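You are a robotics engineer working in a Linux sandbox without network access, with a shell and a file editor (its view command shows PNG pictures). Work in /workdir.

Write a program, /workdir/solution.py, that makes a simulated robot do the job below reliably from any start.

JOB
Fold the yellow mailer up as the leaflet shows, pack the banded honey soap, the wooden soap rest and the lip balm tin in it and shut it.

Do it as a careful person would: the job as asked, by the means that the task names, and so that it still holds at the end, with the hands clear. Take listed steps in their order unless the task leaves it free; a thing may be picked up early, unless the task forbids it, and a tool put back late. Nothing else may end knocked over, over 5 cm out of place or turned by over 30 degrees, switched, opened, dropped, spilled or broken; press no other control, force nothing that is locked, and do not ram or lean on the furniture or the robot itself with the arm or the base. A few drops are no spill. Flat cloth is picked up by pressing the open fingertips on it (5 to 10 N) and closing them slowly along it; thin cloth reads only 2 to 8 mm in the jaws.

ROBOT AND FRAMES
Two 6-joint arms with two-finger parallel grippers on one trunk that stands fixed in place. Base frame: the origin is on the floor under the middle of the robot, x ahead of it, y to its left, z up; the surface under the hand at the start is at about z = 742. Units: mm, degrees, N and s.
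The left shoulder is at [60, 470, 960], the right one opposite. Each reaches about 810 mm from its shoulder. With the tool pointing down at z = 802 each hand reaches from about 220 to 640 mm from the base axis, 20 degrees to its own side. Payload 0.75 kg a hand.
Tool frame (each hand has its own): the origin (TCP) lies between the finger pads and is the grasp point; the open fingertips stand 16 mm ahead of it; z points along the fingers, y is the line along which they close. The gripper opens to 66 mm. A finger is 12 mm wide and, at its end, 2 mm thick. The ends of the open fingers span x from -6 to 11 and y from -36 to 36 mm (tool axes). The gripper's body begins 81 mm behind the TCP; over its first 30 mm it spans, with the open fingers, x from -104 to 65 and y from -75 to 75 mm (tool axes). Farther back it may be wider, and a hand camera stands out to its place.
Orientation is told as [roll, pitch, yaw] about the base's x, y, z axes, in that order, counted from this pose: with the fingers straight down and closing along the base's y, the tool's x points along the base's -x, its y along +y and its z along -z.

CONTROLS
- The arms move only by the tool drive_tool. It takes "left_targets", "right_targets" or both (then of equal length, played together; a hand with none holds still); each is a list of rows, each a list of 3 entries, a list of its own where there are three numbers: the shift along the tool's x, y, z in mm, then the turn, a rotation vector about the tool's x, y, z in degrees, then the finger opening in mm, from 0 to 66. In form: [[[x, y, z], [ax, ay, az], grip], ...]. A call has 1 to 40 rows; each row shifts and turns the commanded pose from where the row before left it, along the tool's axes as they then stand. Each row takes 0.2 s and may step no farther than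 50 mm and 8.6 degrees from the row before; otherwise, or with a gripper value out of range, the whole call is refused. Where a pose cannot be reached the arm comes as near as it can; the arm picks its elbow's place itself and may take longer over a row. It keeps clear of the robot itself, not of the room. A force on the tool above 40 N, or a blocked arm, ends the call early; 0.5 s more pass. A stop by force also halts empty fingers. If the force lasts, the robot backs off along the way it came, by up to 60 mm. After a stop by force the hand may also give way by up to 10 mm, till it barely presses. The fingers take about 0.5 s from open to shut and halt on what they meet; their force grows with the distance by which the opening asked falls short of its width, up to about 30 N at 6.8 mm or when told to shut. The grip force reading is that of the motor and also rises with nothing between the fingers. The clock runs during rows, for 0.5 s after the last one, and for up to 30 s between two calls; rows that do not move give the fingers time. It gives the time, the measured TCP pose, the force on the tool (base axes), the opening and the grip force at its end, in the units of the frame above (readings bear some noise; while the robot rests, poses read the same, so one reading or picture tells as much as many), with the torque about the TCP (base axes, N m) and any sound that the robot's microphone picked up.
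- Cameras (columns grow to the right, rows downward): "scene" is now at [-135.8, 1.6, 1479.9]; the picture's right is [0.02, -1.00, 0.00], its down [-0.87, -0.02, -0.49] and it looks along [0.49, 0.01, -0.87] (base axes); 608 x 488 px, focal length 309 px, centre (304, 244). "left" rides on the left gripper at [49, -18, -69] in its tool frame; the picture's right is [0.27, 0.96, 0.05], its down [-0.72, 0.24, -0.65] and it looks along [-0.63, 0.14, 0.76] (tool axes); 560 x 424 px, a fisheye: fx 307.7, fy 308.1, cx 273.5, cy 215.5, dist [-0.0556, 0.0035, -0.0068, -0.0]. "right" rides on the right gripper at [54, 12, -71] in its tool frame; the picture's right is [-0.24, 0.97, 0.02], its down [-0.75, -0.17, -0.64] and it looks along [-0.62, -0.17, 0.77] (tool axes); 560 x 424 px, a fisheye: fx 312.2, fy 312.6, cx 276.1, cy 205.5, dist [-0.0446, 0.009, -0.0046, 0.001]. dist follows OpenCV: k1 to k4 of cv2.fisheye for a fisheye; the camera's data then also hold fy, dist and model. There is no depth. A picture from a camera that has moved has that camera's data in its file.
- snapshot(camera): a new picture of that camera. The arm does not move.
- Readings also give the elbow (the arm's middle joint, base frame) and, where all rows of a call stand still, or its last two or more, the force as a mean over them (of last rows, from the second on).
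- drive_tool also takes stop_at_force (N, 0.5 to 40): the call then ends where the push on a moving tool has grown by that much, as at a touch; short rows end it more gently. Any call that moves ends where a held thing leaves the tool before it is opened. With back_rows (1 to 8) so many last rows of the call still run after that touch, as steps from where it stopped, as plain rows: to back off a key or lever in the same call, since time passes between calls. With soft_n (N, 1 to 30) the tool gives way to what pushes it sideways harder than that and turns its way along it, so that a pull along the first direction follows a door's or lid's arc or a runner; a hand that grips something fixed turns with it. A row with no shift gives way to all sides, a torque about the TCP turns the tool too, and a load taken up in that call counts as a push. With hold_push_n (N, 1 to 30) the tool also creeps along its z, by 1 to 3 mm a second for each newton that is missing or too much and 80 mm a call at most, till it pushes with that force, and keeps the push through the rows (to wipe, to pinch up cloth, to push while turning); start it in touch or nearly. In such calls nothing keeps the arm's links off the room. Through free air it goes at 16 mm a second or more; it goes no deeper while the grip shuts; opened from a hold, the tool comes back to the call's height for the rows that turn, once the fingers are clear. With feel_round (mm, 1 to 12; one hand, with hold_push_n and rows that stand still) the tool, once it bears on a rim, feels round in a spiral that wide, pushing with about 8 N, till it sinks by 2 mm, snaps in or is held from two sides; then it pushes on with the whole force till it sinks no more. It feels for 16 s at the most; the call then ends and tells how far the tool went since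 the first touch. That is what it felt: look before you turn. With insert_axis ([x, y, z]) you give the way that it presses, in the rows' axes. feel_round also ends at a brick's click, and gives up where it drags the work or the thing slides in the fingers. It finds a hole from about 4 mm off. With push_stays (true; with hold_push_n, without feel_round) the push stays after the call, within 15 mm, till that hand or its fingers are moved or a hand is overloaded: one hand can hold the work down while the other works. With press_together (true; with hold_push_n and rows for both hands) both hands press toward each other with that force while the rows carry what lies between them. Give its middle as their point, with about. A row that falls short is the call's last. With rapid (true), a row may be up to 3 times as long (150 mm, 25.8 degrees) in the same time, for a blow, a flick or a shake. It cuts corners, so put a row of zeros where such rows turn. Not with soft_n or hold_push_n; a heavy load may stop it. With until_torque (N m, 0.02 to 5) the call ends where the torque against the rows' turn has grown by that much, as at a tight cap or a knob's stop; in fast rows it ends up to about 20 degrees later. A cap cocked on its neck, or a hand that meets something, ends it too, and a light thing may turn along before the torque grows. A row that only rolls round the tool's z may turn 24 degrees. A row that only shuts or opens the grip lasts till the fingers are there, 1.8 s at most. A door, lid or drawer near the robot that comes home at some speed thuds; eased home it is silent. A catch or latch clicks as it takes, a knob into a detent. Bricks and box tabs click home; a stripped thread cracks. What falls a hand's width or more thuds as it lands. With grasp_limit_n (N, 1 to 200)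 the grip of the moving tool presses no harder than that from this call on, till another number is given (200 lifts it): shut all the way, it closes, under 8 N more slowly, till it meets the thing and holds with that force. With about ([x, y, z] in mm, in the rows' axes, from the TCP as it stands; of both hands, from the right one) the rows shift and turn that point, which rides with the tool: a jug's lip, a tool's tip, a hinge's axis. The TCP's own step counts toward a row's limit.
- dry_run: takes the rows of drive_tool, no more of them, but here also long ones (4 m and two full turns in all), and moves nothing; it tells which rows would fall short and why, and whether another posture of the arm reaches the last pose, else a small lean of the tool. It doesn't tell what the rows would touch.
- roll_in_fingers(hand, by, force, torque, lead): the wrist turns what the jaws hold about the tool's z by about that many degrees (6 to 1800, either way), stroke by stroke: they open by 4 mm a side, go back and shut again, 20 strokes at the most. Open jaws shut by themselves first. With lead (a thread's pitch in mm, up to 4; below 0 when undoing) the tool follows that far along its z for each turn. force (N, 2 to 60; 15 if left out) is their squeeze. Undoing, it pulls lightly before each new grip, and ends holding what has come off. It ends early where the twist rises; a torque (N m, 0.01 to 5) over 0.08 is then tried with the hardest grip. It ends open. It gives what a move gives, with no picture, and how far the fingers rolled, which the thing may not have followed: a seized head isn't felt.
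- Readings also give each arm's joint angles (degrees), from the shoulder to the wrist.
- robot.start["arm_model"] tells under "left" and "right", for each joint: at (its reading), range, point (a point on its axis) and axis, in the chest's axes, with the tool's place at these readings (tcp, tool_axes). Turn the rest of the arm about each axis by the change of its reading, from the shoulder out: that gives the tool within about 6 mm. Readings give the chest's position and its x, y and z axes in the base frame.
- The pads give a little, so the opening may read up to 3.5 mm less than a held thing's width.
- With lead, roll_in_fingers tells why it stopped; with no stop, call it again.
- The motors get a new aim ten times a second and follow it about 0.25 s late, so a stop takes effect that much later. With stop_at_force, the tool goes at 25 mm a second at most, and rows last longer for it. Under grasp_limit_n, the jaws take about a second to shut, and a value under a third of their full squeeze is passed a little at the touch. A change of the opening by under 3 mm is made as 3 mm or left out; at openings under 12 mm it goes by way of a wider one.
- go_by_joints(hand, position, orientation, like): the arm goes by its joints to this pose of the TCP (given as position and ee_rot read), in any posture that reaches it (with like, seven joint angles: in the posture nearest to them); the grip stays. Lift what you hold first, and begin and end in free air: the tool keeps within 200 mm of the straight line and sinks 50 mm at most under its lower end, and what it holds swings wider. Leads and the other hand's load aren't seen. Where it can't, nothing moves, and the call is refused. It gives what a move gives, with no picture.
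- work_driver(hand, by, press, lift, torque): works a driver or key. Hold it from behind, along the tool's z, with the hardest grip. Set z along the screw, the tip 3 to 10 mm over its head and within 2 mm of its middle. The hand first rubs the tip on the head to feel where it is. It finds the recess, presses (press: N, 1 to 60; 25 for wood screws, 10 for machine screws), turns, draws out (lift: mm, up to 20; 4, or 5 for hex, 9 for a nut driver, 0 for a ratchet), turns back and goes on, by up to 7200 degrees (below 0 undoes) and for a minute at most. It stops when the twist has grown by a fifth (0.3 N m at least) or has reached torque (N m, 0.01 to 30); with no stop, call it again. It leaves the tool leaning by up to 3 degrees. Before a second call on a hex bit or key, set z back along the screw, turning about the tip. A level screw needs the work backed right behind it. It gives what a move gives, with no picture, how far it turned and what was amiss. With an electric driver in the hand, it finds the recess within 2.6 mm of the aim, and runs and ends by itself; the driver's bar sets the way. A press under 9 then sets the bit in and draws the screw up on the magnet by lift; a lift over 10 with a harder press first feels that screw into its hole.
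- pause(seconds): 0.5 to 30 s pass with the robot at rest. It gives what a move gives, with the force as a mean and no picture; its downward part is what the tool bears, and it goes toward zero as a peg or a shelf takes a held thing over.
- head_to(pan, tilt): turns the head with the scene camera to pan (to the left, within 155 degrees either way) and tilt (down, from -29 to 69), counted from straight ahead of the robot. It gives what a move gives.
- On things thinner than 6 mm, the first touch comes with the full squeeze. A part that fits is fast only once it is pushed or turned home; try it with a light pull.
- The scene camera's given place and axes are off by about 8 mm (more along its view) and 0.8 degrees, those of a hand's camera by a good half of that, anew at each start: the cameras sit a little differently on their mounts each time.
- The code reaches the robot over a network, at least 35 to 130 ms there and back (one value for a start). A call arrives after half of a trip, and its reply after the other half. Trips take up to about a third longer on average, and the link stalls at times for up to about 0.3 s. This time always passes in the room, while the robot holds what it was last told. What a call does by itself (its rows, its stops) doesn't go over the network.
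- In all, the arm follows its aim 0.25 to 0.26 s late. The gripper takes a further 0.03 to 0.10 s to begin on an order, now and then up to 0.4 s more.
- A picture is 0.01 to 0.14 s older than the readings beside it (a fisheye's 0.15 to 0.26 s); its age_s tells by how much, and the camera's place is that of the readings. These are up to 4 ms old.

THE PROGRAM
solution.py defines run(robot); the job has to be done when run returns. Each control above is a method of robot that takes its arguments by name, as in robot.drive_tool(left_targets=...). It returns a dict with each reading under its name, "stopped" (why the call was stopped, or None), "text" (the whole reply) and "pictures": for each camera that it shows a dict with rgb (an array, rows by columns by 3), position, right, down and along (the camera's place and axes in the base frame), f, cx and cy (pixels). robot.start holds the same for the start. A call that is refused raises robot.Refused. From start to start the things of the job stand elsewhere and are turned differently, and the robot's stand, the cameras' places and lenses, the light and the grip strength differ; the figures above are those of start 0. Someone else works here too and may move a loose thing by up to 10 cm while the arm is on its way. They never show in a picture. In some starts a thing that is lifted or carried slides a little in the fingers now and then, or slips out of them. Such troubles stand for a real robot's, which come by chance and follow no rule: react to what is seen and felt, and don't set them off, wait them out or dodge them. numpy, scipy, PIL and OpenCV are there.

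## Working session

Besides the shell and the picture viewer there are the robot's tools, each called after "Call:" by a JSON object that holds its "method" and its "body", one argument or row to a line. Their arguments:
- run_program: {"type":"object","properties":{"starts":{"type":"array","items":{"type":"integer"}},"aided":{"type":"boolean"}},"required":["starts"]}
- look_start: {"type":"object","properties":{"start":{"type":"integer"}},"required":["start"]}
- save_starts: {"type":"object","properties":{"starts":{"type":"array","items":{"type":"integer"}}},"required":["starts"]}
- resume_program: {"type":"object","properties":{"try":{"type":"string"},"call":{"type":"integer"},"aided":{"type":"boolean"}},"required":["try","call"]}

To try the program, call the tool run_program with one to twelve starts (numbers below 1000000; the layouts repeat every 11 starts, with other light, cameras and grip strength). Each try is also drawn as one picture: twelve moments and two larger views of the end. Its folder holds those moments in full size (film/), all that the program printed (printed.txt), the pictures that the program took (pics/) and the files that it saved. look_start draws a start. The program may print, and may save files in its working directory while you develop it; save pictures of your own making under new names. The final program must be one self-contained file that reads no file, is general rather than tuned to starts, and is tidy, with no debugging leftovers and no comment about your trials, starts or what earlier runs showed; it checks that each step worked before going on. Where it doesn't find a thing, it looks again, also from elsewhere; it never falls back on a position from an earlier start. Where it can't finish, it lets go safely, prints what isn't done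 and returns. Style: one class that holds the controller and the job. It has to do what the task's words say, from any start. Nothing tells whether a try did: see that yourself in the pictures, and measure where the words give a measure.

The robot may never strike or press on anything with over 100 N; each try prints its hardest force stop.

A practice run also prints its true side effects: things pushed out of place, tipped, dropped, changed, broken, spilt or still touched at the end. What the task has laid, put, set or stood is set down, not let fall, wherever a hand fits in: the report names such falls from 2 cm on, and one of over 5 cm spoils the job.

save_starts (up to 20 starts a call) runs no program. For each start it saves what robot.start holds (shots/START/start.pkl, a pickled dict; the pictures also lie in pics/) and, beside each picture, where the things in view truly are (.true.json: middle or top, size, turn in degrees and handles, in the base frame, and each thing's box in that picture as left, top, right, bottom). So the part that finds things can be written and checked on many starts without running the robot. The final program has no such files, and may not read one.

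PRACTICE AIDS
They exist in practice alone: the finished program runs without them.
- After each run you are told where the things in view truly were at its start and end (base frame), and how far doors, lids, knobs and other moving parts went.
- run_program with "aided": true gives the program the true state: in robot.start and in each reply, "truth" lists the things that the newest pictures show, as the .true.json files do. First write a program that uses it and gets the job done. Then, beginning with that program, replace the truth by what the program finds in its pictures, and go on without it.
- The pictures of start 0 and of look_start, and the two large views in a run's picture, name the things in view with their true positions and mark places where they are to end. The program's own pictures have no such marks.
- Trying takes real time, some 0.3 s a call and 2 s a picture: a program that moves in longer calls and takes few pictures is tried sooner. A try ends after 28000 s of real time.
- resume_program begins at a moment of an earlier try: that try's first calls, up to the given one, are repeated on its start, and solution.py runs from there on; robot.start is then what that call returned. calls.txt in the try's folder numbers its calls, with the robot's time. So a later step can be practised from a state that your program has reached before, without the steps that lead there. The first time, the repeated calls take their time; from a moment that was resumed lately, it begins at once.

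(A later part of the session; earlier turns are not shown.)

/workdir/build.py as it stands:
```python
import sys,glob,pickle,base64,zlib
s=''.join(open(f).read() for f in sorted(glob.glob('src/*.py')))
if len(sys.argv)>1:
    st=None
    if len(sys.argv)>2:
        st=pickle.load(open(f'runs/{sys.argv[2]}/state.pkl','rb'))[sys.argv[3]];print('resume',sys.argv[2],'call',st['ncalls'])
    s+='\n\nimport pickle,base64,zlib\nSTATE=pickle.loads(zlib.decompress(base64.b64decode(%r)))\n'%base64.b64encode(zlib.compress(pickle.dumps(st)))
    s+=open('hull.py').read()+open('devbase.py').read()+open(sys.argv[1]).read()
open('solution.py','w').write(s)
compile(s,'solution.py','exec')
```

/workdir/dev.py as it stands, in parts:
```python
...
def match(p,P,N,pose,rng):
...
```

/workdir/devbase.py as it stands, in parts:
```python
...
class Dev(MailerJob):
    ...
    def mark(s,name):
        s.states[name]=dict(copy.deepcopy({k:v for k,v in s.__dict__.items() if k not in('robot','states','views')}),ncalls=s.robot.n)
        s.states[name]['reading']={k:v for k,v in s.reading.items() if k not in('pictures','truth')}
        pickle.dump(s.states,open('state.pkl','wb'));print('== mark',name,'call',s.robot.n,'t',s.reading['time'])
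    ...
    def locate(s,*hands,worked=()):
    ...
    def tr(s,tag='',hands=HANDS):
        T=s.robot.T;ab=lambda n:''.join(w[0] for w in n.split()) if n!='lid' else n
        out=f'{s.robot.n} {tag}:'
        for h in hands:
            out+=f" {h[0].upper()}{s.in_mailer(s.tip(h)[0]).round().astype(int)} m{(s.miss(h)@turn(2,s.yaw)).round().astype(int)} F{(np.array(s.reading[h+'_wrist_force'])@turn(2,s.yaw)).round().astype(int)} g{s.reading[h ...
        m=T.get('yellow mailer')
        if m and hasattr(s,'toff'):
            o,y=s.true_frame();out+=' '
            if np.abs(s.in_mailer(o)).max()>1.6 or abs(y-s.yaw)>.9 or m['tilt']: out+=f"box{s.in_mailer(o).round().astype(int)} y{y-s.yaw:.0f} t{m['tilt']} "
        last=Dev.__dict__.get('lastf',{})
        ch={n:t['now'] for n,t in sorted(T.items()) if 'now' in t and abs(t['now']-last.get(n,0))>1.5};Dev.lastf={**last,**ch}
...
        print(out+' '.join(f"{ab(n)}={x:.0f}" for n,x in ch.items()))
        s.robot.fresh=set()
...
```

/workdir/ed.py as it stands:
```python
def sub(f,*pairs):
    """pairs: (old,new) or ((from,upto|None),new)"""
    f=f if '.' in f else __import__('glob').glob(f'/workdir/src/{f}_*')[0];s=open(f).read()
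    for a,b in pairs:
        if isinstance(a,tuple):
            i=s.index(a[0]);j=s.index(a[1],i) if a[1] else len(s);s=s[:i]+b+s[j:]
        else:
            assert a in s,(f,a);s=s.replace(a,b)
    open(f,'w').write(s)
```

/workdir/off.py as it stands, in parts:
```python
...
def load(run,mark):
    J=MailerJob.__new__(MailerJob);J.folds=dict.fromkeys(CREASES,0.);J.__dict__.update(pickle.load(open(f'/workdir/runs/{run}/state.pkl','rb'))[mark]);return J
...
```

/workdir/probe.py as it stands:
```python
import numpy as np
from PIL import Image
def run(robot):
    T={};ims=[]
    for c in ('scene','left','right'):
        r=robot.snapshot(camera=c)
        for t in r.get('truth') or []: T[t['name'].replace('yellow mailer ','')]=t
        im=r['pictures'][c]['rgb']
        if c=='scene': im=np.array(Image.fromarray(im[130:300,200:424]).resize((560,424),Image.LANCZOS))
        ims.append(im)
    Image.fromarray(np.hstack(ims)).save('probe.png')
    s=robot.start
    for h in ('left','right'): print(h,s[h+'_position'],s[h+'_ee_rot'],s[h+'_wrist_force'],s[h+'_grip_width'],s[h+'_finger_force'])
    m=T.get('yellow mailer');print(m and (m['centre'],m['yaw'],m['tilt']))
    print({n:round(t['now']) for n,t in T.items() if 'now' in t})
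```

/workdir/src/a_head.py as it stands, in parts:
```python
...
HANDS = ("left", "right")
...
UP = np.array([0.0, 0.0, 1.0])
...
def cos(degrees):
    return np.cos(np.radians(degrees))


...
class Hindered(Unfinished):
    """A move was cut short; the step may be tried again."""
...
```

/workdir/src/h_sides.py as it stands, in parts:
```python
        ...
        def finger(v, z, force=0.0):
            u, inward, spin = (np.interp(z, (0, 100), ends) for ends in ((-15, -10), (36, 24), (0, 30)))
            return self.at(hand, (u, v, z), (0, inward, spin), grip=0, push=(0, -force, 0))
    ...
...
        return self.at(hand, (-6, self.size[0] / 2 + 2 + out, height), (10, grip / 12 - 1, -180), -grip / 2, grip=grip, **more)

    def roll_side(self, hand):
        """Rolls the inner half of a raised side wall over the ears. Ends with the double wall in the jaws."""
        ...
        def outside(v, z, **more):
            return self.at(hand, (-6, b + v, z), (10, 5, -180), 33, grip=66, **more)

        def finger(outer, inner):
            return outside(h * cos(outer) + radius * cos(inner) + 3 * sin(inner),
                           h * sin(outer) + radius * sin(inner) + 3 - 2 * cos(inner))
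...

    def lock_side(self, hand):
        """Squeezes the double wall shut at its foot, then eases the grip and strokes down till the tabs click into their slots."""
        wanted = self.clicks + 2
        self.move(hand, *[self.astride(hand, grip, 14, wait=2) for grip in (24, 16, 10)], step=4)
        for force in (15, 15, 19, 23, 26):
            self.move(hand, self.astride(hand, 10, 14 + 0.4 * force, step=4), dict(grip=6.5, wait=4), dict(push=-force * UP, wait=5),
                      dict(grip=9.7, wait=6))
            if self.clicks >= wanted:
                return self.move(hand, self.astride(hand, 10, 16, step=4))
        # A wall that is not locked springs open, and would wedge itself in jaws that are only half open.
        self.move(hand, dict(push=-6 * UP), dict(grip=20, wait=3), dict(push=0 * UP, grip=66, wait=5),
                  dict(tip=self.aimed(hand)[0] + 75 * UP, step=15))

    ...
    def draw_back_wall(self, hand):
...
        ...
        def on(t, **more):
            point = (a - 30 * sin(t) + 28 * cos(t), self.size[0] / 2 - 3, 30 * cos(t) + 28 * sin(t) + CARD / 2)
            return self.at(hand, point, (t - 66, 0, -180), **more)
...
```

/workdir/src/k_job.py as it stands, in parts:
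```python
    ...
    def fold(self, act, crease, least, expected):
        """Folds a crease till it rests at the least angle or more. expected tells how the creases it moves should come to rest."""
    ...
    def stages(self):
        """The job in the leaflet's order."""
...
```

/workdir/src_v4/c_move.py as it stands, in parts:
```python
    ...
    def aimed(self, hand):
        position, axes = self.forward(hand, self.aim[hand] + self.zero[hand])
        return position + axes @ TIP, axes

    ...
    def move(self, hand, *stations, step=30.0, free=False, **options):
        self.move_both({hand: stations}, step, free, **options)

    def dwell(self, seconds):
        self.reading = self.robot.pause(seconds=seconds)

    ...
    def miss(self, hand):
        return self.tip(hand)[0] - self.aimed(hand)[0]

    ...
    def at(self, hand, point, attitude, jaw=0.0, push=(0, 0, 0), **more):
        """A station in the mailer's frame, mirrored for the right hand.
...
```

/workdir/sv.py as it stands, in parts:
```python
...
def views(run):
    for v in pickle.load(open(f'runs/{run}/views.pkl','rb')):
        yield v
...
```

```bash
cd /workdir && python3 - <<'EOF'
from ed import sub
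sub('k',('''        """Folds the front wall twice: short of upright, its ears would stand in the way of the side walls' tops."""
        ears = [hand + " front ear" for hand in HANDS]
        for least in (70, 83.5):
            self.fold(self.raise_front, "front wall", least, {"front wall": 85, **dict.fromkeys(ears, -30)})
''','''        ears = [hand + " front ear" for hand in HANDS]
        self.fold(self.raise_front, "front wall", 83.5, {"front wall": 85, **dict.fromkeys(ears, -30)})
'''),('''                self.folds["back wall"] = 90
            self.locate(hand)
            self.roll_side(hand)
            self.lock_side(hand)
''','''                self.folds["back wall"] = 88
            self.locate(hand)
            if sprung:
                self.retake_side(hand)
            else:
                self.roll_side(hand)
                sprung.update(zip(creases[1:], (48, 66)))
            self.lock_side(hand)
'''),('''            self.loose |= set(creases[:2])
            self.folds.update(dict.fromkeys(creases[1:], 0))
            self.locate(*HANDS, worked=creases[1:])
            return False
        clicks = self.clicks
''','''            self.loose.add(creases[0])
            self.folds.update(sprung or dict.fromkeys(creases[1:], 0))
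            self.locate(*HANDS, worked=creases[:1] if sprung else creases[1:])
            return False
        clicks = self.clicks
        sprung = {}  # once the wall has been rolled: where its upper creases rest if it springs open
'''))
sub('h',('''        if slopes[2] - slopes[0] > 80:
            # Rolled before: the outer finger only has to push the wall upright.
            self.move(hand, outside(end - 54, 125), outside(end - 54, h - 18, step=8), free=True)
            self.move(hand, self.astride(hand, 66, h - 10), self.astride(hand, 44, h - 8, wait=2), step=5)
        else:
            self.move(hand, outside(end + 22, 125), outside(end + 22, under, step=15), free=True)
            if self.miss(hand)[2] > 5:
                raise Hindered("the fingers came down on the side wall")
            self.move(hand, outside(0.8 * end, under + 4), finger(45, 70), finger(62, 100), finger(72, 130), finger(80, 160), step=8)
            self.move(hand, finger(85, 180), finger(87, 197), step=5)
            if self.miss(hand)[2] > 7:
                self.move(hand, finger(85, 170), finger(70, 120), step=6)
                raise Hindered("the inner wall caught on the way down")
        self.move(hand, self.astride(hand, 44, h - 28), self.astride(hand, 36, 13), step=4)
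''','''        self.move(hand, outside(end + 22, 125), outside(end + 22, under, step=15), free=True)
        if self.miss(hand)[2] > 5:
            raise Hindered("the fingers came down on the side wall")
        self.move(hand, outside(0.8 * end, under + 4), finger(45, 70), finger(62, 100), finger(72, 130), finger(80, 160), step=8)
        self.move(hand, finger(85, 180), finger(87, 197), step=5)
        if self.miss(hand)[2] > 7:
            self.move(hand, finger(85, 170), finger(70, 120), step=6)
            raise Hindered("the inner wall caught on the way down")
        self.move(hand, self.astride(hand, 44, h - 28), self.astride(hand, 36, 13), step=4)

    def retake_side(self, hand):
        """Takes a rolled side wall that has sprung open in the jaws again, and sets it upright."""
        h = self.size[2]
        out = h * cos(self.folds[hand + " outer wall"]) + 8
        self.move(hand, self.astride(hand, 52, 125, out), self.astride(hand, 52, h + 15, out, step=15), free=True)
        self.move(hand, self.astride(hand, 52, h - 24, out), self.astride(hand, 44, h - 28), self.astride(hand, 36, 13), step=4)
'''),('''    def astride(self, hand, grip, height, **more):
        """A station with the outer finger on the outside of the upright side wall."""
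        return self.at(hand, (-6, self.size[0] / 2 + 2, height),''','''    def astride(self, hand, grip, height, out=0.0, **more):
        """A station with the outer finger on the outside of the upright side wall, or this far out from it."""
        return self.at(hand, (-6, self.size[0] / 2 + 2 + out, height),'''),
('''        """Takes a back ear and turns it down onto the base, which sets the back wall upright."""
''','''        """Sets the back wall upright by turning an ear down onto the base, then eases it, so that the side wall won't rub on it."""
'''),('''on(90, push=-5 * UP, wait=1), step=3)
''','''on(90, push=-5 * UP, wait=1), on(87, push=-5 * UP, wait=1), step=3)
'''))
EOF
cat > e13.py <<'EOF'
DEVTRIES=2
def experiment(J):
    J.locate(*HANDS);J.folds['front wall']=max(J.folds['front wall'],85)
    lock=J.lock_side;n=[0]
    def fail_once(hand):
        n[0]+=1
        if n[0]>1: return lock(hand)
        J.move(hand,J.astride(hand,24,14,wait=2),J.astride(hand,17,14,wait=10),step=4)
        J.move(hand,dict(grip=66,wait=5),dict(tip=J.aimed(hand)[0]+75*UP,step=15))
    J.lock_side=fail_once
    for what,act in list(J.stages())[1:][8:9]:
        print('>>',J.nstep,what);act();J.nstep+=1;J.mark(str(J.nstep))
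    print('DONE')
EOF
python3 - <<'EOF'
s=open('devbase.py').read()
s=s.replace('''        print(out+' '.join(f"{ab(n)}={x:.0f}" for n,x in ch.items()))''','''        if tag in('back_wall','roll_side','take_side'): out+=f"BW{T['back wall']['now']:.1f} "
        print(out+' '.join(f"{ab(n)}={x:.0f}" for n,x in ch.items()))''')
open('devbase.py','w').write(s)
EOF
sed -n 294,298p runs/101_start162/calls.txt; python3 build.py e13.py 101_start162 8
```

```text
294 679.0 s snapshot
295 679.1 s snapshot
296 679.2 s snapshot
297 685.5 s drive_tool
298 688.2 s drive_tool
resume 101_start162 call 318
```

Call:
{"method": "resume_program", "body": {
  "try": "101_start162",
  "call": 296,
  "aided": true
}}

```text
start 162: the program ran to its end; ended at 787 s after 54 calls; force stops 1, the hardest at 43 N; side effects: none; picture: runs/102_start162/film.png
truly, at the start (base frame, mm): yellow mailer middle [359.0, 61.0, 737.0], turned -83.0 degrees; banded honey soap middle [392.0, 392.0, 746.0], turned 99.0 degrees; yellow mailer inside top [363.0, 61.0, 739.0], turned -83.0 degrees; wooden soap rest middle [529.0, -192.0, 744.0], turned -116.0 degrees; lip balm tin middle [343.0, -193.0, 745.0], turned -103.0 degrees; yellow mailer right inner wall middle [381.0, -124.0, 737.0], turned to 0.0 degrees (shut 90.0, open 0.0); yellow mailer right wall top middle [377.0, -94.0, 737.0], turned to 0.0 degrees (shut 90.0, open 0.0); yellow mailer right outer wall middle [374.0, -63.0, 737.0], turned to -0.0 degrees (shut 90.0, open 0.0); yellow mailer left outer wall middle [345.0, 184.0, 737.0], turned to -0.0 degrees (shut 90.0, open 0.0); yellow mailer left back ear middle [426.0, 186.0, 737.0], turned to 0.0 degrees (shut 90.0, open 0.0); yellow mailer left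 wall top middle [341.0, 215.0, 737.0], turned to 0.0 degrees (shut 90.0, open 0.0); yellow mailer left inner wall middle [337.0, 246.0, 737.0], turned to 0.0 degrees (shut 90.0, open 0.0); yellow mailer right back ear middle [453.0, -46.0, 737.0], turned to 0.0 degrees (shut 90.0, open 0.0); yellow mailer right front ear middle [292.0, -65.0, 737.0], turned to -0.0 degrees (shut 90.0, open 0.0); yellow mailer left front ear middle [265.0, 167.0, 737.0], turned to -0.0 degrees (shut 90.0, open 0.0); yellow mailer back wall middle [441.0, 70.0, 737.0], turned to -0.0 degrees (shut 90.0, open 0.0)
truly, at the end (base frame, mm): yellow mailer middle [400.0, -21.0, 737.0], turned -90.0 degrees; banded honey soap middle [392.0, 392.0, 746.0], turned 99.0 degrees; yellow mailer inside top [404.0, -21.0, 739.0], turned -90.0 degrees; wooden soap rest middle [549.0, -214.0, 744.0], turned 1.0 degrees; lip balm tin middle [341.0, -299.0, 745.0], turned -64.0 degrees; yellow mailer right inner wall middle [399.0, -183.0, 799.0], turned to 1.3 degrees (shut 90.0, open 0.0); yellow mailer right wall top middle [399.0, -161.0, 777.0], turned to 1.3 degrees (shut 90.0, open 0.0); yellow mailer left wall top middle [400.0, 111.0, 784.0], turned to 38.7 degrees (shut 90.0, open 0.0); yellow mailer right outer wall middle [399.0, -138.0, 756.0], turned to 42.8 degrees (shut 90.0, open 0.0); yellow mailer right lid wing middle [477.0, -127.0, 844.0], turned to -0.1 degrees (shut 90.0, open 0.0); yellow mailer right front ear middle [370.0, -113.0, 763.0], turned to 91.9 degrees (shut 90.0, open 0.0); yellow mailer left inner wall middle [400.0, 87.0, 801.0], turned to 59.9 degrees (shut 90.0, open 0.0); yellow mailer right back ear middle [436.0, -114.0, 768.0], turned to 91.3 degrees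 (shut 90.0, open 0.0); yellow mailer left outer wall middle [400.0, 93.0, 759.0], turned to 50.9 degrees (shut 90.0, open 0.0); yellow mailer left lid wing middle [478.0, 84.0, 844.0], turned to -1.5 degrees (shut 90.0, open 0.0); yellow mailer left front ear middle [370.0, 71.0, 763.0], turned to 93.2 degrees (shut 90.0, open 0.0)
truly, parts that move: yellow mailer right inner wall turns from 90 (shut) to 0 (open) degrees: 0 at the start, 0 to 1.4 on the way, 1.3 at the end; yellow mailer right wall top turns from 90 (shut) to 0 (open) degrees: 0 at the start, 0 to 1.4 on the way, 1.3 at the end; yellow mailer right outer wall turns from 90 (shut) to 0 (open) degrees: -0 at the start, -0 to 44.1 on the way, 42.8 at the end; yellow mailer left outer wall turns from 90 (shut) to 0 (open) degrees: -0 at the start, -0 to 90.5 on the way, 50.9 at the end; yellow mailer left back ear turns from 90 (shut) to 0 (open) degrees: 0 at the start, 0 to 144.3 on the way, 90.8 at the end; yellow mailer left wall top turns from 90 (shut) to 0 (open) degrees: 0 at the start, 0 to 67.6 on the way, 38.7 at the end; yellow mailer left inner wall turns from 90 (shut) to 0 (open) degrees: 0 at the start, 0 to 109.5 on the way, 59.9 at the end; yellow mailer right back ear turns from 90 (shut) to 0 (open) degrees: 0 at the start, 0 to 92.9 on the way, 91.3 at the end
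```

```bash
cd /workdir && python3 build.py && sed 's/  */ /g; s/\[ /[/g' runs/102_start162/printed.txt | cut -c1-200
```

```text
321 loc a0.84 388,-2,1 fw84 bw63 low46 lwt1 row44 rwt3
>> 8 lock the left side
323 back_wall: R[27 -97 32] m[1 -3 1] F[-2 -2 9] g2:24 <cam90/lid 2,cam90/rlw 1,fp0/rbe -1,fm-0/rbe 0> box[0 -2 0] y-1 t0 BW89.4 bw=89 fw=88 lbe=91 lfe=94 low=45 rbe=89 rfe=92 row=44
325 loc a0.71 388,-6,0 fw85 bw89 low44 lwt3 row45 rwt4
327 roll_side: L[2 110 73] m[8 6 2] F[-3 6 6] g65:0 <fp-0/liw -1> box[6 -5 0] y-0 t0 BW89.6 liw=15 llw=-6 low=90 lwt=34 rbe=90
328 roll_side: L[4 96 51] m[10 2 5] F[0 2 6] g66:0 <fp-0/liw 0> box[6 -5 0] y-0 t0 BW89.6 liw=43 llw=-2 lwt=68
329 roll_side: L[-3 80 15] m[3 -1 2] F[1 -1 2] g36:1 <fp0/liw 0> box[5 -5 0] y-0 t0 BW89.6 lbe=89 lfe=90 liw=88 low=88
330 fail_once: L[-4 91 13] m[2 0 -1] F[2 -4 -2] g18:0 <fp0/liw 1> box[5 -4 0] y-0 t0 liw=110 low=90
331 fail_once: L[-3 92 87] m[3 1 -2] F[1 -2 -2] g66:0 <> box[6 -4 0] y-0 t0 liw=60 low=51 lwt=39
336 loc a0.75 393,-10,-0 fw83 bw78 low51 row45 rwt-0 VERR liw90/60 lwt90/39 fw83/88
340 loc a0.78 393,-10,-0 fw84 bw78 low51 row44 rwt2 VERR liw90/60 lwt90/39
343 loc a0.80 393,-10,-0 fw84 bw78 low51 row44 rwt3
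Not right yet after locking the left side wall.
RETRY locking the left side wall
344 ront_wall: R[-57 -53 27] m[0 -6 -5] F[0 -1 1] g44:0 <> bw=78
345 ront_wall: R[-54 -51 30] m[1 -3 -1] F[-2 -2 1] g2:24 <fp0/fw -1,fm0/fw -0> box[2 3 2] y1 t2 
346 ront_wall: R[-53 -51 27] m[2 -4 -5] F[0 -4 6] g2:24 <fp-0/fw -1,fm0/fw 1> box[3 1 0] y0 t0 bw=76
351 loc a0.80 382,1,-0 fw90 bw76 low51 row43 rwt3
353 back_wall: R[23 -100 25] m[-3 -6 -6] F[-2 -4 5] g2:24 <fp0/rbe -1,fm-0/rbe -0> box[1 -5 0] y-1 t0 BW87.3 bw=87
355 loc a0.72 382,-5,-1 fw90 bw87 low49 row44 rwt3
 !! 357 drive_tool ['stopped in row 24 (left hand): the force on the tool passed its limit at 43 N (the readings are from after the stop)']
357 HINDERED retake_side: L[13 81 57] m[0 0 0] F[0 1 0] g44:0 <fp-0/liw 0,fm0/low 0,fm0/lwt -1,fm3/liw 1> R[39 -108 22] m[0 0 0] F[0 -1 2] g2:24 <fp27/rfe 2,fp-0/rbe -1,fm0/rbe -0> box[17 -16 0] y0 t0
 apart (42, 'rail', 'rail')
357 HINDERED: a hand was stopped on its way
While locking the left side wall: a hand was stopped on its way.
358 back_off: L[13 81 56] m[0 1 -1] F[-1 2 14] g36:0 <fp-0/liw 0,fm0/low -1,fm0/lwt -1,fm6/liw 2> box[17 -16 0] y0 t0 lbe=92 lfe=94 low=70 lwt=43
359 back_off: R[36 -109 16] m[-3 0 -6] F[0 0 1] g24:0 <fp-0/row 2> box[17 -16 0] y0 t0 
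360 back_off: L[17 83 144] m[-4 2 -11] F[1 -1 -2] g36:0 <> box[16 -16 0] y1 t0 bw=78 fw=92 liw=60 lwt=39 rbe=91
361 back_off: L[-58 267 209] m[-5 2 -6] F[1 -1 -1] g36:0 <> box[16 -16 0] y1 t0 
363 back_off: R[38 -109 106] m[-6 0 -10] F[0 0 -2] g24:0 <> box[16 -16 0] y1 t0 
364 back_off: R[-46 -263 211] m[-4 2 -4] F[2 1 0] g24:0 <> box[16 -16 0] y1 t0 low=51
369 loc a0.75 397,-22,-1 fw85 bw78 low52 row44 rwt1 VERR liw90/60 lwt90/39 fw85/92
372 loc a0.79 397,-22,-1 fw85 bw78 low52 row44 rwt0 VERR fw85/92
Not right yet after locking the left side wall.
RETRY locking the left side wall
EXC Unfinished('dev stop') [('inner_wall', 'self.step(f"locking the {hand} side wall", act, do'), ('step', 'MailerJob.step(s,what,a,done,**k)'), ('step', 'act()'), ('a', "if n[0]>DEVTRIES: raise Unfin
. 
```

```bash
cd /workdir && sed -n 300,308p runs/102_start162/calls.txt && sed -i 's/Image.fromarray(np.hstack(ims)).save/Image.fromarray(np.hstack(ims[:2])).resize((1680,636),Image.LANCZOS).save/; s/im\[130:300,200:424\]/im[150:277,225:393]/' probe.py && cp probe.py solution.py
```

```text
300 685.6 s drive_tool
301 688.8 s drive_tool
302 688.9 s snapshot
303 689.0 s snapshot
304 694.7 s drive_tool
305 699.3 s drive_tool
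306 701.3 s drive_tool
307 704.1 s drive_tool
308 707.7 s drive_tool
```

Call:
{"method": "resume_program", "body": {
  "try": "102_start162",
  "call": 305,
  "aided": true
}}

```text
start 162: the program ran to its end; ended at 700 s after 3 calls; force stops 0; side effects: gift right back ear is still touched; gift left inner is still touched; picture: runs/103_start162/film.png
truly, at the start (base frame, mm): yellow mailer middle [359.0, 61.0, 737.0], turned -83.0 degrees; banded honey soap middle [392.0, 392.0, 746.0], turned 99.0 degrees; yellow mailer inside top [363.0, 61.0, 739.0], turned -83.0 degrees; wooden soap rest middle [529.0, -192.0, 744.0], turned -116.0 degrees; lip balm tin middle [343.0, -193.0, 745.0], turned -103.0 degrees; yellow mailer right inner wall middle [381.0, -124.0, 737.0], turned to 0.0 degrees (shut 90.0, open 0.0); yellow mailer right wall top middle [377.0, -94.0, 737.0], turned to 0.0 degrees (shut 90.0, open 0.0); yellow mailer right outer wall middle [374.0, -63.0, 737.0], turned to -0.0 degrees (shut 90.0, open 0.0); yellow mailer left outer wall middle [345.0, 184.0, 737.0], turned to -0.0 degrees (shut 90.0, open 0.0); yellow mailer left back ear middle [426.0, 186.0, 737.0], turned to 0.0 degrees (shut 90.0, open 0.0); yellow mailer left wall top middle [341.0, 215.0, 737.0], turned to 0.0 degrees (shut 90.0, open 0.0); yellow mailer left inner wall middle [337.0, 246.0, 737.0], turned to 0.0 degrees (shut 90.0, open 0.0); yellow mailer right back ear middle [453.0, -46.0, 737.0], turned to 0.0 degrees (shut 90.0, open 0.0); yellow mailer right front ear middle [292.0, -65.0, 737.0], turned to -0.0 degrees (shut 90.0, open 0.0); yellow mailer left front ear middle [265.0, 167.0, 737.0], turned to -0.0 degrees (shut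 90.0, open 0.0); yellow mailer back wall middle [441.0, 70.0, 737.0], turned to -0.0 degrees (shut 90.0, open 0.0)
truly, at the end (base frame, mm): yellow mailer middle [396.0, -10.0, 737.0], turned -90.0 degrees; banded honey soap middle [392.0, 392.0, 746.0], turned 99.0 degrees; yellow mailer inside top [400.0, -10.0, 739.0], turned -90.0 degrees; wooden soap rest middle [549.0, -214.0, 744.0], turned 1.0 degrees; lip balm tin middle [341.0, -299.0, 745.0], turned -64.0 degrees; yellow mailer right back ear middle [426.0, -103.0, 763.0], turned to 90.5 degrees (shut 90.0, open 0.0); yellow mailer left wall top middle [395.0, 84.0, 796.0], turned to 35.0 degrees (shut 90.0, open 0.0); yellow mailer right outer wall middle [396.0, -127.0, 757.0], turned to 43.7 degrees (shut 90.0, open 0.0); yellow mailer left inner wall middle [395.0, 61.0, 816.0], turned to 14.6 degrees (shut 90.0, open 0.0); yellow mailer right wall top middle [396.0, -150.0, 778.0], turned to 1.3 degrees (shut 90.0, open 0.0); yellow mailer right front ear middle [365.0, -103.0, 765.0], turned to 92.0 degrees (shut 90.0, open 0.0); yellow mailer left outer wall middle [395.0, 86.0, 765.0], turned to 90.5 degrees (shut 90.0, open 0.0); yellow mailer left front ear middle [364.0, 81.0, 765.0], turned to 93.4 degrees (shut 90.0, open 0.0); yellow mailer left lid wing middle [451.0, 95.0, 846.0], turned to -5.5 degrees (shut 90.0, open 0.0); yellow mailer right inner wall middle [397.0, -171.0, 800.0], turned to 1.3 degrees (shut 90.0, open 0.0); yellow mailer left back ear middle [425.0, 82.0, 763.0], turned to 91.3 degrees (shut 90.0, open 0.0)
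truly, parts that move: yellow mailer right inner wall turns from 90 (shut) to 0 (open) degrees: 0 at the start, 0 to 1.4 on the way, 1.3 at the end; yellow mailer right wall top turns from 90 (shut) to 0 (open) degrees: 0 at the start, 0 to 1.4 on the way, 1.3 at the end; yellow mailer right outer wall turns from 90 (shut) to 0 (open) degrees: -0 at the start, -0 to 44.1 on the way, 43.7 at the end; yellow mailer left outer wall turns from 90 (shut) to 0 (open) degrees: -0 at the start, -0 to 90.5 on the way, 90.5 at the end; yellow mailer left back ear turns from 90 (shut) to 0 (open) degrees: 0 at the start, 0 to 91.3 on the way, 91.3 at the end; yellow mailer left wall top turns from 90 (shut) to 0 (open) degrees: 0 at the start, 0 to 35 on the way, 35 at the end; yellow mailer left inner wall turns from 90 (shut) to 0 (open) degrees: 0 at the start, 0 to 14.6 on the way, 14.6 at the end; yellow mailer right back ear turns from 90 (shut) to 0 (open) degrees: 0 at the start, 0 to 91.1 on the way, 90.5 at the end
left [385.5, 105.1, 824.4] [5.3, 10.5, -175.5] [-4.0, 6.4, 5.0] 65.2 0.1
right [410.4, -95.0, 781.8] [-1.5, 21.6, 178.5] [-1.0, -3.6, 12.1] 2.1 24.3
([396.0, -10.0, 737.0], -90.0, 0)
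{'right back ear': 90, 'left wall top': 35, 'right outer wall': 44, 'left inner wall': 15, 'right wall top': 1, 'right front ear': 92, 'left outer wall': 90, 'left front ear': 93, 'left lid wing': -6, 'right inner wall': 1, 'left back ear': 91}
```

```bash
cd /workdir && cp final_v6.py solution.py
```

```text
(no output)
```

View /workdir/runs/103_start162/probe.png

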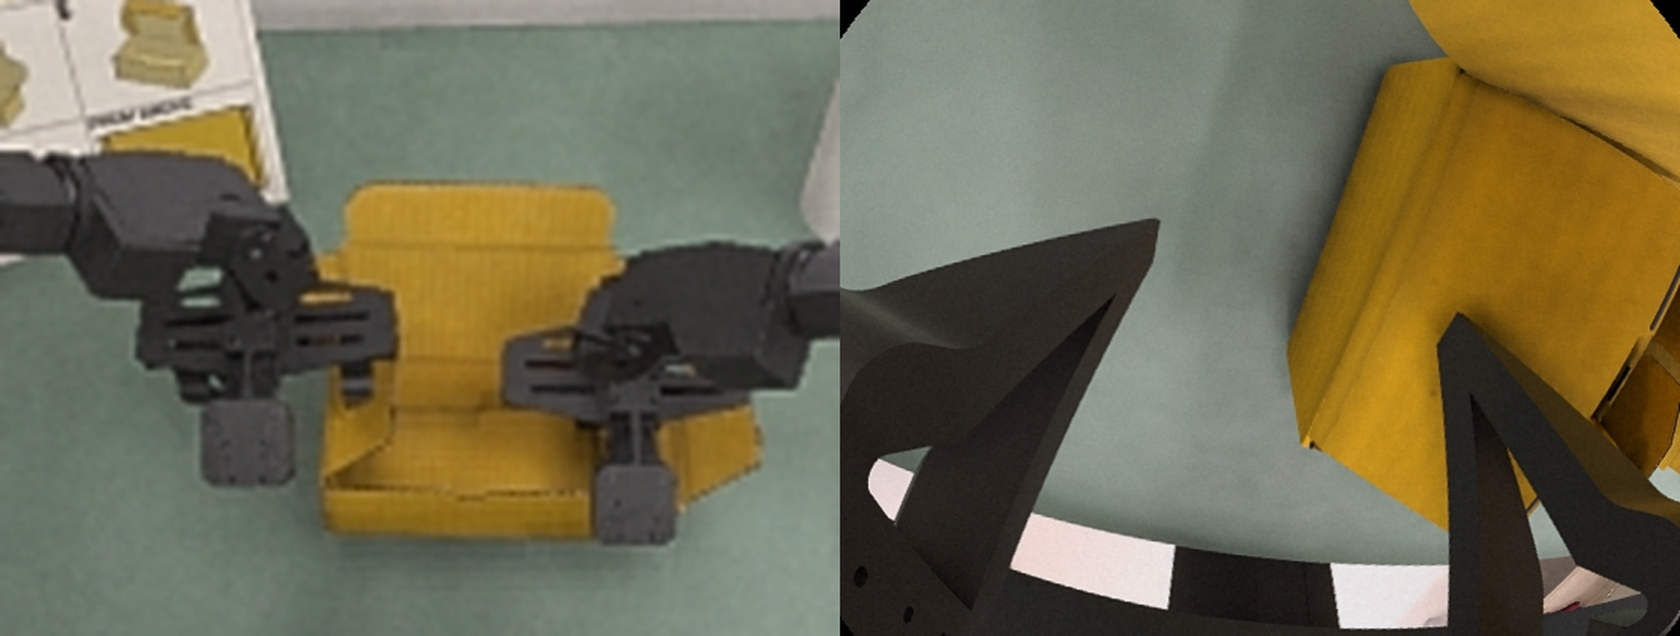

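```bash
cd /workdir && python3 - <<'EOF'
import glob,re,pickle
for d in sorted(glob.glob('runs/*')):
    if d[5:8]<'067': continue
    try: L=open(d+'/printed.txt').read().split('\n')
    except: continue
    r=[l for l in L if re.match(r'\d+ roll_side: L',l)]
    if not r: continue
    n=int(r[0].split()[0])
    try: V=pickle.load(open(d+'/views.pkl','rb'))
    except: continue
    A=[v for v in V if v['n']>n]
    print(d[5:].replace('start',''),A[2]['truth']['left lid wing']['now'],end=' | ')
    if d[5:8] in('099','101','102'):
        B=[v for v in V if v['n']<n]
        for v in (B[-3],B[-1]):
            T=v['truth'];print('\n  ',v['n'],{''.join(w[0] for w in k.split()):t['now'] for k,t in T.items() if 'now' in t},T['yellow mailer']['centre'],T['left front ear']['centre'],T['left back ear']['centre'],T.get('front wall',{}).get('centre'))
EOF
```

```text
067_10 0.1 | 067_6 0.1 | 067_7 0.0 | 067_8 0.1 | 067_9 0.1 | 069_2 0.1 | 069_8 0.0 | 071_40 0.1 | 071_42 0.1 | 071_43 0.1 | 071_44 0.1 | 071_45 0.1 | 081_1004 0.1 | 081_1055 0.0 | 081_120 0.1 | 081_127 0.1 | 086_130 0.1 | 086_137 0.1 | 088_139 0.1 | 090_127 0.1 | 090_139 0.1 | 090_149 0.1 | 094_151 0.1 | 099_162 0.0 | 
   311 {'riw': 1.4, 'rwt': 1.3, 'row': 44.8, 'low': 44.9, 'lbe': 91.1, 'lwt': 1.4, 'liw': 1.4, 'rbe': 91.4, 'rfe': 94.1, 'lfe': 93.2, 'bw': 63.2, 'llw': 0.0, 'fw': 88.2, 'l': -1.1, 'tf': -0.0, 'rlw': 0.2} [385.0, 0.0, 737.0] [351.0, 91.0, 764.0] [429.0, 92.0, 772.0] [330.0, -2.0, 765.0]

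   315 {'riw': 1.4, 'rwt': 1.3, 'row': 44.6, 'low': 44.9, 'lbe': 91.1, 'lwt': 1.4, 'liw': 1.4, 'rbe': 88.3, 'rfe': 94.0, 'lfe': 93.2, 'bw': 90.9, 'llw': 0.0, 'fw': 88.2, 'l': -1.1, 'tf': -0.0, 'rlw': 0.2} [384.0, -5.0, 737.0] [351.0, 91.0, 764.0] [429.0, 92.0, 772.0] [328.0, -5.0, 765.0]
101_162 -1.2 | 
   318 {'riw': 1.4, 'liw': 1.4, 'rwt': 1.4, 'lwt': 1.4, 'row': 44.1, 'low': 45.0, 'rfe': 92.0, 'lfe': 93.5, 'rlw': 0.1, 'llw': 0.0, 'rbe': 91.1, 'lbe': 91.2} [391.0, -1.0, 737.0] [357.0, 90.0, 765.0] [434.0, 92.0, 772.0] None

   322 {'riw': 1.3, 'liw': 1.3, 'rwt': 1.3, 'lwt': 1.4, 'row': 43.8, 'low': 45.0, 'rfe': 92.0, 'lfe': 93.5, 'rlw': 0.1, 'llw': 0.0, 'rbe': 88.1, 'lbe': 91.2, 'bw': 91.0, 'l': -1.1, 'fw': 88.0, 'tf': -0.0} [391.0, -4.0, 737.0] [357.0, 90.0, 765.0] [434.0, 92.0, 772.0] [335.0, -3.0, 765.0]
102_162 -1.5 | 
   321 {'liw': 1.4, 'riw': 1.4, 'lwt': 1.4, 'rwt': 1.4, 'row': 44.1, 'low': 45.0, 'rfe': 92.0, 'lfe': 93.5, 'llw': 0.0, 'rlw': 0.1, 'lbe': 91.2} [391.0, -1.0, 737.0] [357.0, 90.0, 765.0] [434.0, 92.0, 772.0] None

   325 {'liw': 1.4, 'riw': 1.4, 'lwt': 1.4, 'rwt': 1.3, 'row': 43.9, 'low': 45.0, 'rfe': 92.0, 'lfe': 93.5, 'llw': 0.0, 'rlw': 0.1, 'lbe': 91.2, 'rbe': 88.6, 'bw': 89.4, 'l': -1.1, 'fw': 88.0, 'tf': -0.0} [390.0, -4.0, 737.0] [357.0, 90.0, 765.0] [434.0, 92.0, 772.0] [335.0, -4.0, 765.0]
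```

```bash
cd /workdir && python3 - <<'EOF'
from ed import sub
sub('k',('self.folds["back wall"] = 88','self.folds["back wall"] = 90'))
sub('h',('''        """Sets the back wall upright by turning an ear down onto the base, then eases it, so that the side wall won't rub on it."""
''','''        """Takes a back ear and turns it down onto the base, which sets the back wall upright."""
'''),(''' on(87, push=-5 * UP, wait=1),''',''),
('''            raise Hindered("the inner wall caught on the way down")
        self.move(hand, self.astride(hand, 44, h - 28), self.astride(hand, 36, 13), step=4)
''','''            raise Hindered("the inner wall caught on the way down")
        # Unless the wall's top is creased right flat, it holds the tabs up out of their slots.
        self.move(hand, outside(-17, h + 2), dict(push=-13 * UP, wait=12), step=4)
        self.move(hand, outside(-17, h + 2), finger(87, 197), self.astride(hand, 44, h - 28), self.astride(hand, 36, 13), step=4)
'''),
('''        h = self.size[2]
        out = h * cos(self.folds[hand + " outer wall"]) + 8
        self.move(hand, self.astride(hand, 52, 125, out), self.astride(hand, 52, h + 15, out, step=15), free=True)
        self.move(hand, self.astride(hand, 52, h - 24, out), self.astride(hand, 44, h - 28), self.astride(hand, 36, 13), step=4)
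''','''        def outer_finger(v, z, grip=66, **more):
            return self.at(hand, (-6, self.size[0] / 2 + v, z), (10, 10, -180), -grip / 2, grip=grip, **more)
        h = self.size[2]
        end = h * cos(self.folds[hand + " outer wall"])
        self.move(hand, outer_finger(end + 16, 125), outer_finger(end + 16, h + 25, step=15), free=True)
        self.move(hand, outer_finger(end + 16, h - 14), outer_finger(2, h - 9), outer_finger(2, h - 7, 44), step=5)
        self.move(hand, self.astride(hand, 44, h - 28), self.astride(hand, 36, 13), step=4)
'''),('''    def astride(self, hand, grip, height, out=0.0, **more):
        """A station with the outer finger on the outside of the upright side wall, or this far out from it."""
        return self.at(hand, (-6, self.size[0] / 2 + 2 + out, height),''','''    def astride(self, hand, grip, height, **more):
        """A station with the outer finger on the outside of the upright side wall."""
        return self.at(hand, (-6, self.size[0] / 2 + 2, height),'''))
EOF
sed -i 's/\[8:9\]/[8:10]/' e13.py; python3 build.py e13.py 101_start162 8
```

```text
resume 101_start162 call 318
```

Call:
{"method": "resume_program", "body": {
  "try": "101_start162",
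  "call": 296,
  "aided": true
}}

```text
start 162: the program ran to its end; ended at 792 s after 54 calls; force stops 0; side effects: none; picture: runs/104_start162/film.png
truly, at the start (base frame, mm): yellow mailer middle [359.0, 61.0, 737.0], turned -83.0 degrees; banded honey soap middle [392.0, 392.0, 746.0], turned 99.0 degrees; yellow mailer inside top [363.0, 61.0, 739.0], turned -83.0 degrees; wooden soap rest middle [529.0, -192.0, 744.0], turned -116.0 degrees; lip balm tin middle [343.0, -193.0, 745.0], turned -103.0 degrees; yellow mailer right inner wall middle [381.0, -124.0, 737.0], turned to 0.0 degrees (shut 90.0, open 0.0); yellow mailer right wall top middle [377.0, -94.0, 737.0], turned to 0.0 degrees (shut 90.0, open 0.0); yellow mailer right outer wall middle [374.0, -63.0, 737.0], turned to -0.0 degrees (shut 90.0, open 0.0); yellow mailer left outer wall middle [345.0, 184.0, 737.0], turned to -0.0 degrees (shut 90.0, open 0.0); yellow mailer left back ear middle [426.0, 186.0, 737.0], turned to 0.0 degrees (shut 90.0, open 0.0); yellow mailer left wall top middle [341.0, 215.0, 737.0], turned to 0.0 degrees (shut 90.0, open 0.0); yellow mailer left inner wall middle [337.0, 246.0, 737.0], turned to 0.0 degrees (shut 90.0, open 0.0); yellow mailer right back ear middle [453.0, -46.0, 737.0], turned to 0.0 degrees (shut 90.0, open 0.0); yellow mailer right front ear middle [292.0, -65.0, 737.0], turned to -0.0 degrees (shut 90.0, open 0.0); yellow mailer left front ear middle [265.0, 167.0, 737.0], turned to -0.0 degrees (shut 90.0, open 0.0); yellow mailer back wall middle [441.0, 70.0, 737.0], turned to -0.0 degrees (shut 90.0, open 0.0)
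truly, at the end (base frame, mm): yellow mailer middle [385.0, 3.0, 737.0], turned -93.0 degrees; banded honey soap middle [392.0, 392.0, 746.0], turned 99.0 degrees; yellow mailer inside top [389.0, 3.0, 739.0], turned -93.0 degrees; wooden soap rest middle [549.0, -214.0, 744.0], turned 1.0 degrees; lip balm tin middle [341.0, -299.0, 745.0], turned -64.0 degrees; yellow mailer right inner wall middle [377.0, -166.0, 789.0], turned to 1.3 degrees (shut 90.0, open 0.0); yellow mailer right wall top middle [378.0, -142.0, 771.0], turned to 1.3 degrees (shut 90.0, open 0.0); yellow mailer left wall top middle [391.0, 135.0, 784.0], turned to 25.7 degrees (shut 90.0, open 0.0); yellow mailer left inner wall middle [390.0, 111.0, 799.0], turned to 78.2 degrees (shut 90.0, open 0.0); yellow mailer right lid wing middle [457.0, -106.0, 844.0], turned to 0.1 degrees (shut 90.0, open 0.0); yellow mailer right outer wall middle [379.0, -116.0, 753.0], turned to 34.3 degrees (shut 90.0, open 0.0); yellow mailer left outer wall middle [390.0, 117.0, 759.0], turned to 51.8 degrees (shut 90.0, open 0.0); yellow mailer left lid wing middle [468.0, 105.0, 844.0], turned to -1.5 degrees (shut 90.0, open 0.0); yellow mailer left front ear middle [359.0, 98.0, 763.0], turned to 89.1 degrees (shut 90.0, open 0.0); yellow mailer right front ear middle [350.0, -87.0, 763.0], turned to 91.9 degrees (shut 90.0, open 0.0); yellow mailer right back ear middle [417.0, -93.0, 768.0], turned to 86.7 degrees (shut 90.0, open 0.0)
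truly, parts that move: yellow mailer right inner wall turns from 90 (shut) to 0 (open) degrees: 0 at the start, 0 to 1.4 on the way, 1.3 at the end; yellow mailer right wall top turns from 90 (shut) to 0 (open) degrees: 0 at the start, 0 to 1.4 on the way, 1.3 at the end; yellow mailer right outer wall turns from 90 (shut) to 0 (open) degrees: -0 at the start, -0 to 44.1 on the way, 34.3 at the end; yellow mailer left outer wall turns from 90 (shut) to 0 (open) degrees: -0 at the start, -0 to 90.6 on the way, 51.8 at the end; yellow mailer left back ear turns from 90 (shut) to 0 (open) degrees: 0 at the start, 0 to 92 on the way, 89.1 at the end; yellow mailer left wall top turns from 90 (shut) to 0 (open) degrees: 0 at the start, -4.8 to 78.2 on the way, 25.7 at the end; yellow mailer left inner wall turns from 90 (shut) to 0 (open) degrees: 0 at the start, 0 to 131 on the way, 78.2 at the end; yellow mailer right back ear turns from 90 (shut) to 0 (open) degrees: 0 at the start, 0 to 91.1 on the way, 86.7 at the end
```

```bash
cd /workdir && cp final_v6.py solution.py && sed 's/  */ /g; s/\[ /[/g; s/<[^>]*>//g; s/ t0//; s/BW[0-9.]*//' runs/104_start162/printed.txt | grep -v -E " loc |ront_wall|held thing" | cut -c1-150
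```

```text
>> 8 lock the left side
323 back_wall: R[27 -97 31] m[3 -3 1] F[2 3 3] g2:24  box[1 -2 0] y-1  bw=91 fw=88 lbe=91 lfe=94 low=45 rbe=88 rfe=92 row=44
327 roll_side: L[2 110 73] m[8 6 2] F[-3 6 4] g65:0  box[5 -7 0] y-0  liw=13 llw=-5 low=90 lwt=34 rbe=90
328 roll_side: L[4 95 51] m[10 1 4] F[0 3 7] g66:0  box[5 -7 0] y-0  liw=45 llw=-1 lwt=68
329 roll_side: L[-2 115 55] m[4 2 0] F[2 -2 9] g66:1  box[1 -4 0] y1  lfe=92 liw=38 low=71 lwt=76
330 roll_side: L[-2 83 13] m[4 1 -1] F[0 0 2] g35:0   lbe=89 lfe=90 liw=77 low=88 lwt=78
331 fail_once: L[-3 91 13] m[3 1 -1] F[3 -3 -2] g17:1  box[-1 2 0] y-0 liw=96 lwt=75 rbe=88
332 fail_once: L[-2 92 86] m[4 2 -3] F[1 -1 -2] g66:0  box[-1 4 0] y-1 liw=53 low=50 lwt=44 row=41
Not right yet after locking the left side wall.
RETRY locking the left side wall
346 back_wall: R[24 -97 27] m[-1 -2 -2] F[1 2 4] g2:24  box[2 -2 0] y-1  
350 take_side: L[-2 82 47] m[4 4 -6] F[3 -1 -1] g51:23  box[3 -3 0] y1  liw=116 low=74 lwt=-5 rbe=90
351 take_side: L[0 73 29] m[6 -8 16] F[-4 3 20] g47:19  box[3 -3 0] y1  lfe=111 liw=124 low=86 lwt=-2
352 lock_side: L[-3 83 27] m[3 -11 13] F[3 -6 4] g44:22  box[-2 4 0] y0 lfe=95 liw=127 low=84 lwt=0 rbe=87
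353 lock_side: L[-8 89 22] m[-2 -5 2] F[4 -8 7] g41:20  box[-7 10 0] y0 lfe=89 liw=131 low=86 row=37
356 lock_side: L[-16 102 6] m[-10 8 -14] F[1 -2 1] g10:1  box[-8 8 0] y1 liw=120 low=90 lwt=59 row=34
357 lock_side: L[-17 102 4] m[-11 8 -17] F[1 -2 4] g10:2  box[-7 8 0] y0 
358 lock_side: L[-17 101 4] m[-11 7 -19] F[3 -2 7] g10:2  box[-6 7 0] y0 
359 lock_side: L[-19 102 4] m[-13 8 -20] F[3 -6 10] g11:3  box[-7 7 0] y0 
360 lock_side: L[-9 96 91] m[-3 1 -9] F[0 0 -1] g66:0  box[-5 7 1] y-1 liw=78 low=52 lwt=26
Not right yet after locking the left side wall.
RETRY locking the left side wall
EXC Unfinished('dev stop') [('inner_wall', 'self.step(f"locking the {hand} side wall", act, do'), ('step', 'MailerJob.step(s,what,a,done,**k)'), ('ste
. 
```

```bash
cd /workdir && python3 - <<'EOF'
import re
s=open('src/h_sides.py').read()
a=s.index('        # Unless the wall');b=s.index('    def lock_side')
s=s[:a]+'        self.move(hand, self.astride(hand, 44, h - 28), self.astride(hand, 36, 13), step=4)\n\n'+s[b:]
open('src/h_sides.py','w').write(s)
EOF
cat > e14.py <<'EOF'
def experiment(J):
    h='left';J.locate(*HANDS);J.draw_back_wall('right');J.folds['back wall']=90;J.locate(h);J.roll_side(h)
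    J.move(h,*[J.astride(h,g,14,wait=2) for g in (24,16,10)],step=4);J.dwell(10);J.tr('pinched',[h]);J.mark('pinched')
    c=J.clicks
    for g,f in ((9,16),(8.2,22),(7.4,26),(6.6,30)):
        J.move(h,dict(grip=12.2,wait=2),J.astride(h,12.2,30,step=4),dict(grip=g,wait=4))
        J.move(h,J.astride(h,g,16,push=(0,0,-f),step=2,wait=3))
        if J.clicks>=c+2: break
EOF
python3 build.py e14.py 101_start162 8
```

```text
resume 101_start162 call 318
```

Call:
{"method": "resume_program", "body": {
  "try": "101_start162",
  "call": 296,
  "aided": true
}}

```text
start 162: the program ran to its end; ended at 749 s after 25 calls; force stops 0; side effects: gift is still touched; gift right back ear is still touched; gift left side is still touched; gift left inner is still touched; picture: runs/105_start162/film.png
truly, at the start (base frame, mm): yellow mailer middle [359.0, 61.0, 737.0], turned -83.0 degrees; banded honey soap middle [392.0, 392.0, 746.0], turned 99.0 degrees; yellow mailer inside top [363.0, 61.0, 739.0], turned -83.0 degrees; wooden soap rest middle [529.0, -192.0, 744.0], turned -116.0 degrees; lip balm tin middle [343.0, -193.0, 745.0], turned -103.0 degrees; yellow mailer right inner wall middle [381.0, -124.0, 737.0], turned to 0.0 degrees (shut 90.0, open 0.0); yellow mailer right wall top middle [377.0, -94.0, 737.0], turned to 0.0 degrees (shut 90.0, open 0.0); yellow mailer right outer wall middle [374.0, -63.0, 737.0], turned to -0.0 degrees (shut 90.0, open 0.0); yellow mailer left outer wall middle [345.0, 184.0, 737.0], turned to -0.0 degrees (shut 90.0, open 0.0); yellow mailer left back ear middle [426.0, 186.0, 737.0], turned to 0.0 degrees (shut 90.0, open 0.0); yellow mailer left wall top middle [341.0, 215.0, 737.0],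 turned to 0.0 degrees (shut 90.0, open 0.0); yellow mailer left inner wall middle [337.0, 246.0, 737.0], turned to 0.0 degrees (shut 90.0, open 0.0); yellow mailer right back ear middle [453.0, -46.0, 737.0], turned to 0.0 degrees (shut 90.0, open 0.0); yellow mailer right front ear middle [292.0, -65.0, 737.0], turned to -0.0 degrees (shut 90.0, open 0.0); yellow mailer left front ear middle [265.0, 167.0, 737.0], turned to -0.0 degrees (shut 90.0, open 0.0); yellow mailer back wall middle [441.0, 70.0, 737.0], turned to -0.0 degrees (shut 90.0, open 0.0)
truly, at the end (base frame, mm): yellow mailer middle [387.0, 0.0, 737.0], turned -91.0 degrees; banded honey soap middle [392.0, 392.0, 746.0], turned 99.0 degrees; yellow mailer inside top [391.0, 0.0, 739.0], turned -91.0 degrees; wooden soap rest middle [549.0, -214.0, 744.0], turned 1.0 degrees; lip balm tin middle [341.0, -299.0, 745.0], turned -64.0 degrees; yellow mailer left front ear middle [358.0, 94.0, 764.0], turned to 89.6 degrees (shut 90.0, open 0.0); yellow mailer right back ear middle [415.0, -95.0, 763.0], turned to 87.0 degrees (shut 90.0, open 0.0); yellow mailer left outer wall middle [389.0, 97.0, 765.0], turned to 90.0 degrees (shut 90.0, open 0.0); yellow mailer left inner wall middle [389.0, 90.0, 768.0], turned to 111.3 degrees (shut 90.0, open 0.0); yellow mailer right outer wall middle [384.0, -118.0, 755.0], turned to 38.7 degrees (shut 90.0, open 0.0); yellow mailer left wall top middle [389.0, 93.0, 794.0], turned to 68.7 degrees (shut 90.0, open 0.0); yellow mailer left back ear middle [419.0, 93.0, 763.0], turned to 89.6 degrees (shut 90.0, open 0.0); yellow mailer right wall top middle [383.0, -142.0, 774.0], turned to 1.3 degrees (shut 90.0, open 0.0); yellow mailer right front ear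 middle [353.0, -91.0, 765.0], turned to 91.9 degrees (shut 90.0, open 0.0); yellow mailer right inner wall middle [383.0, -165.0, 794.0], turned to 1.3 degrees (shut 90.0, open 0.0); yellow mailer right lid wing middle [437.0, -106.0, 846.0], turned to 0.1 degrees (shut 90.0, open 0.0)
truly, parts that move: yellow mailer right inner wall turns from 90 (shut) to 0 (open) degrees: 0 at the start, 0 to 1.4 on the way, 1.3 at the end; yellow mailer right wall top turns from 90 (shut) to 0 (open) degrees: 0 at the start, 0 to 1.4 on the way, 1.3 at the end; yellow mailer right outer wall turns from 90 (shut) to 0 (open) degrees: -0 at the start, -0 to 44.1 on the way, 38.7 at the end; yellow mailer left outer wall turns from 90 (shut) to 0 (open) degrees: -0 at the start, -0 to 90.5 on the way, 90 at the end; yellow mailer left back ear turns from 90 (shut) to 0 (open) degrees: 0 at the start, 0 to 91.7 on the way, 89.6 at the end; yellow mailer left wall top turns from 90 (shut) to 0 (open) degrees: 0 at the start, 0 to 78.3 on the way, 68.7 at the end; yellow mailer left inner wall turns from 90 (shut) to 0 (open) degrees: 0 at the start, 0 to 112.2 on the way, 111.3 at the end; yellow mailer right back ear turns from 90 (shut) to 0 (open) degrees: 0 at the start, 0 to 91.1 on the way, 87 at the end
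```

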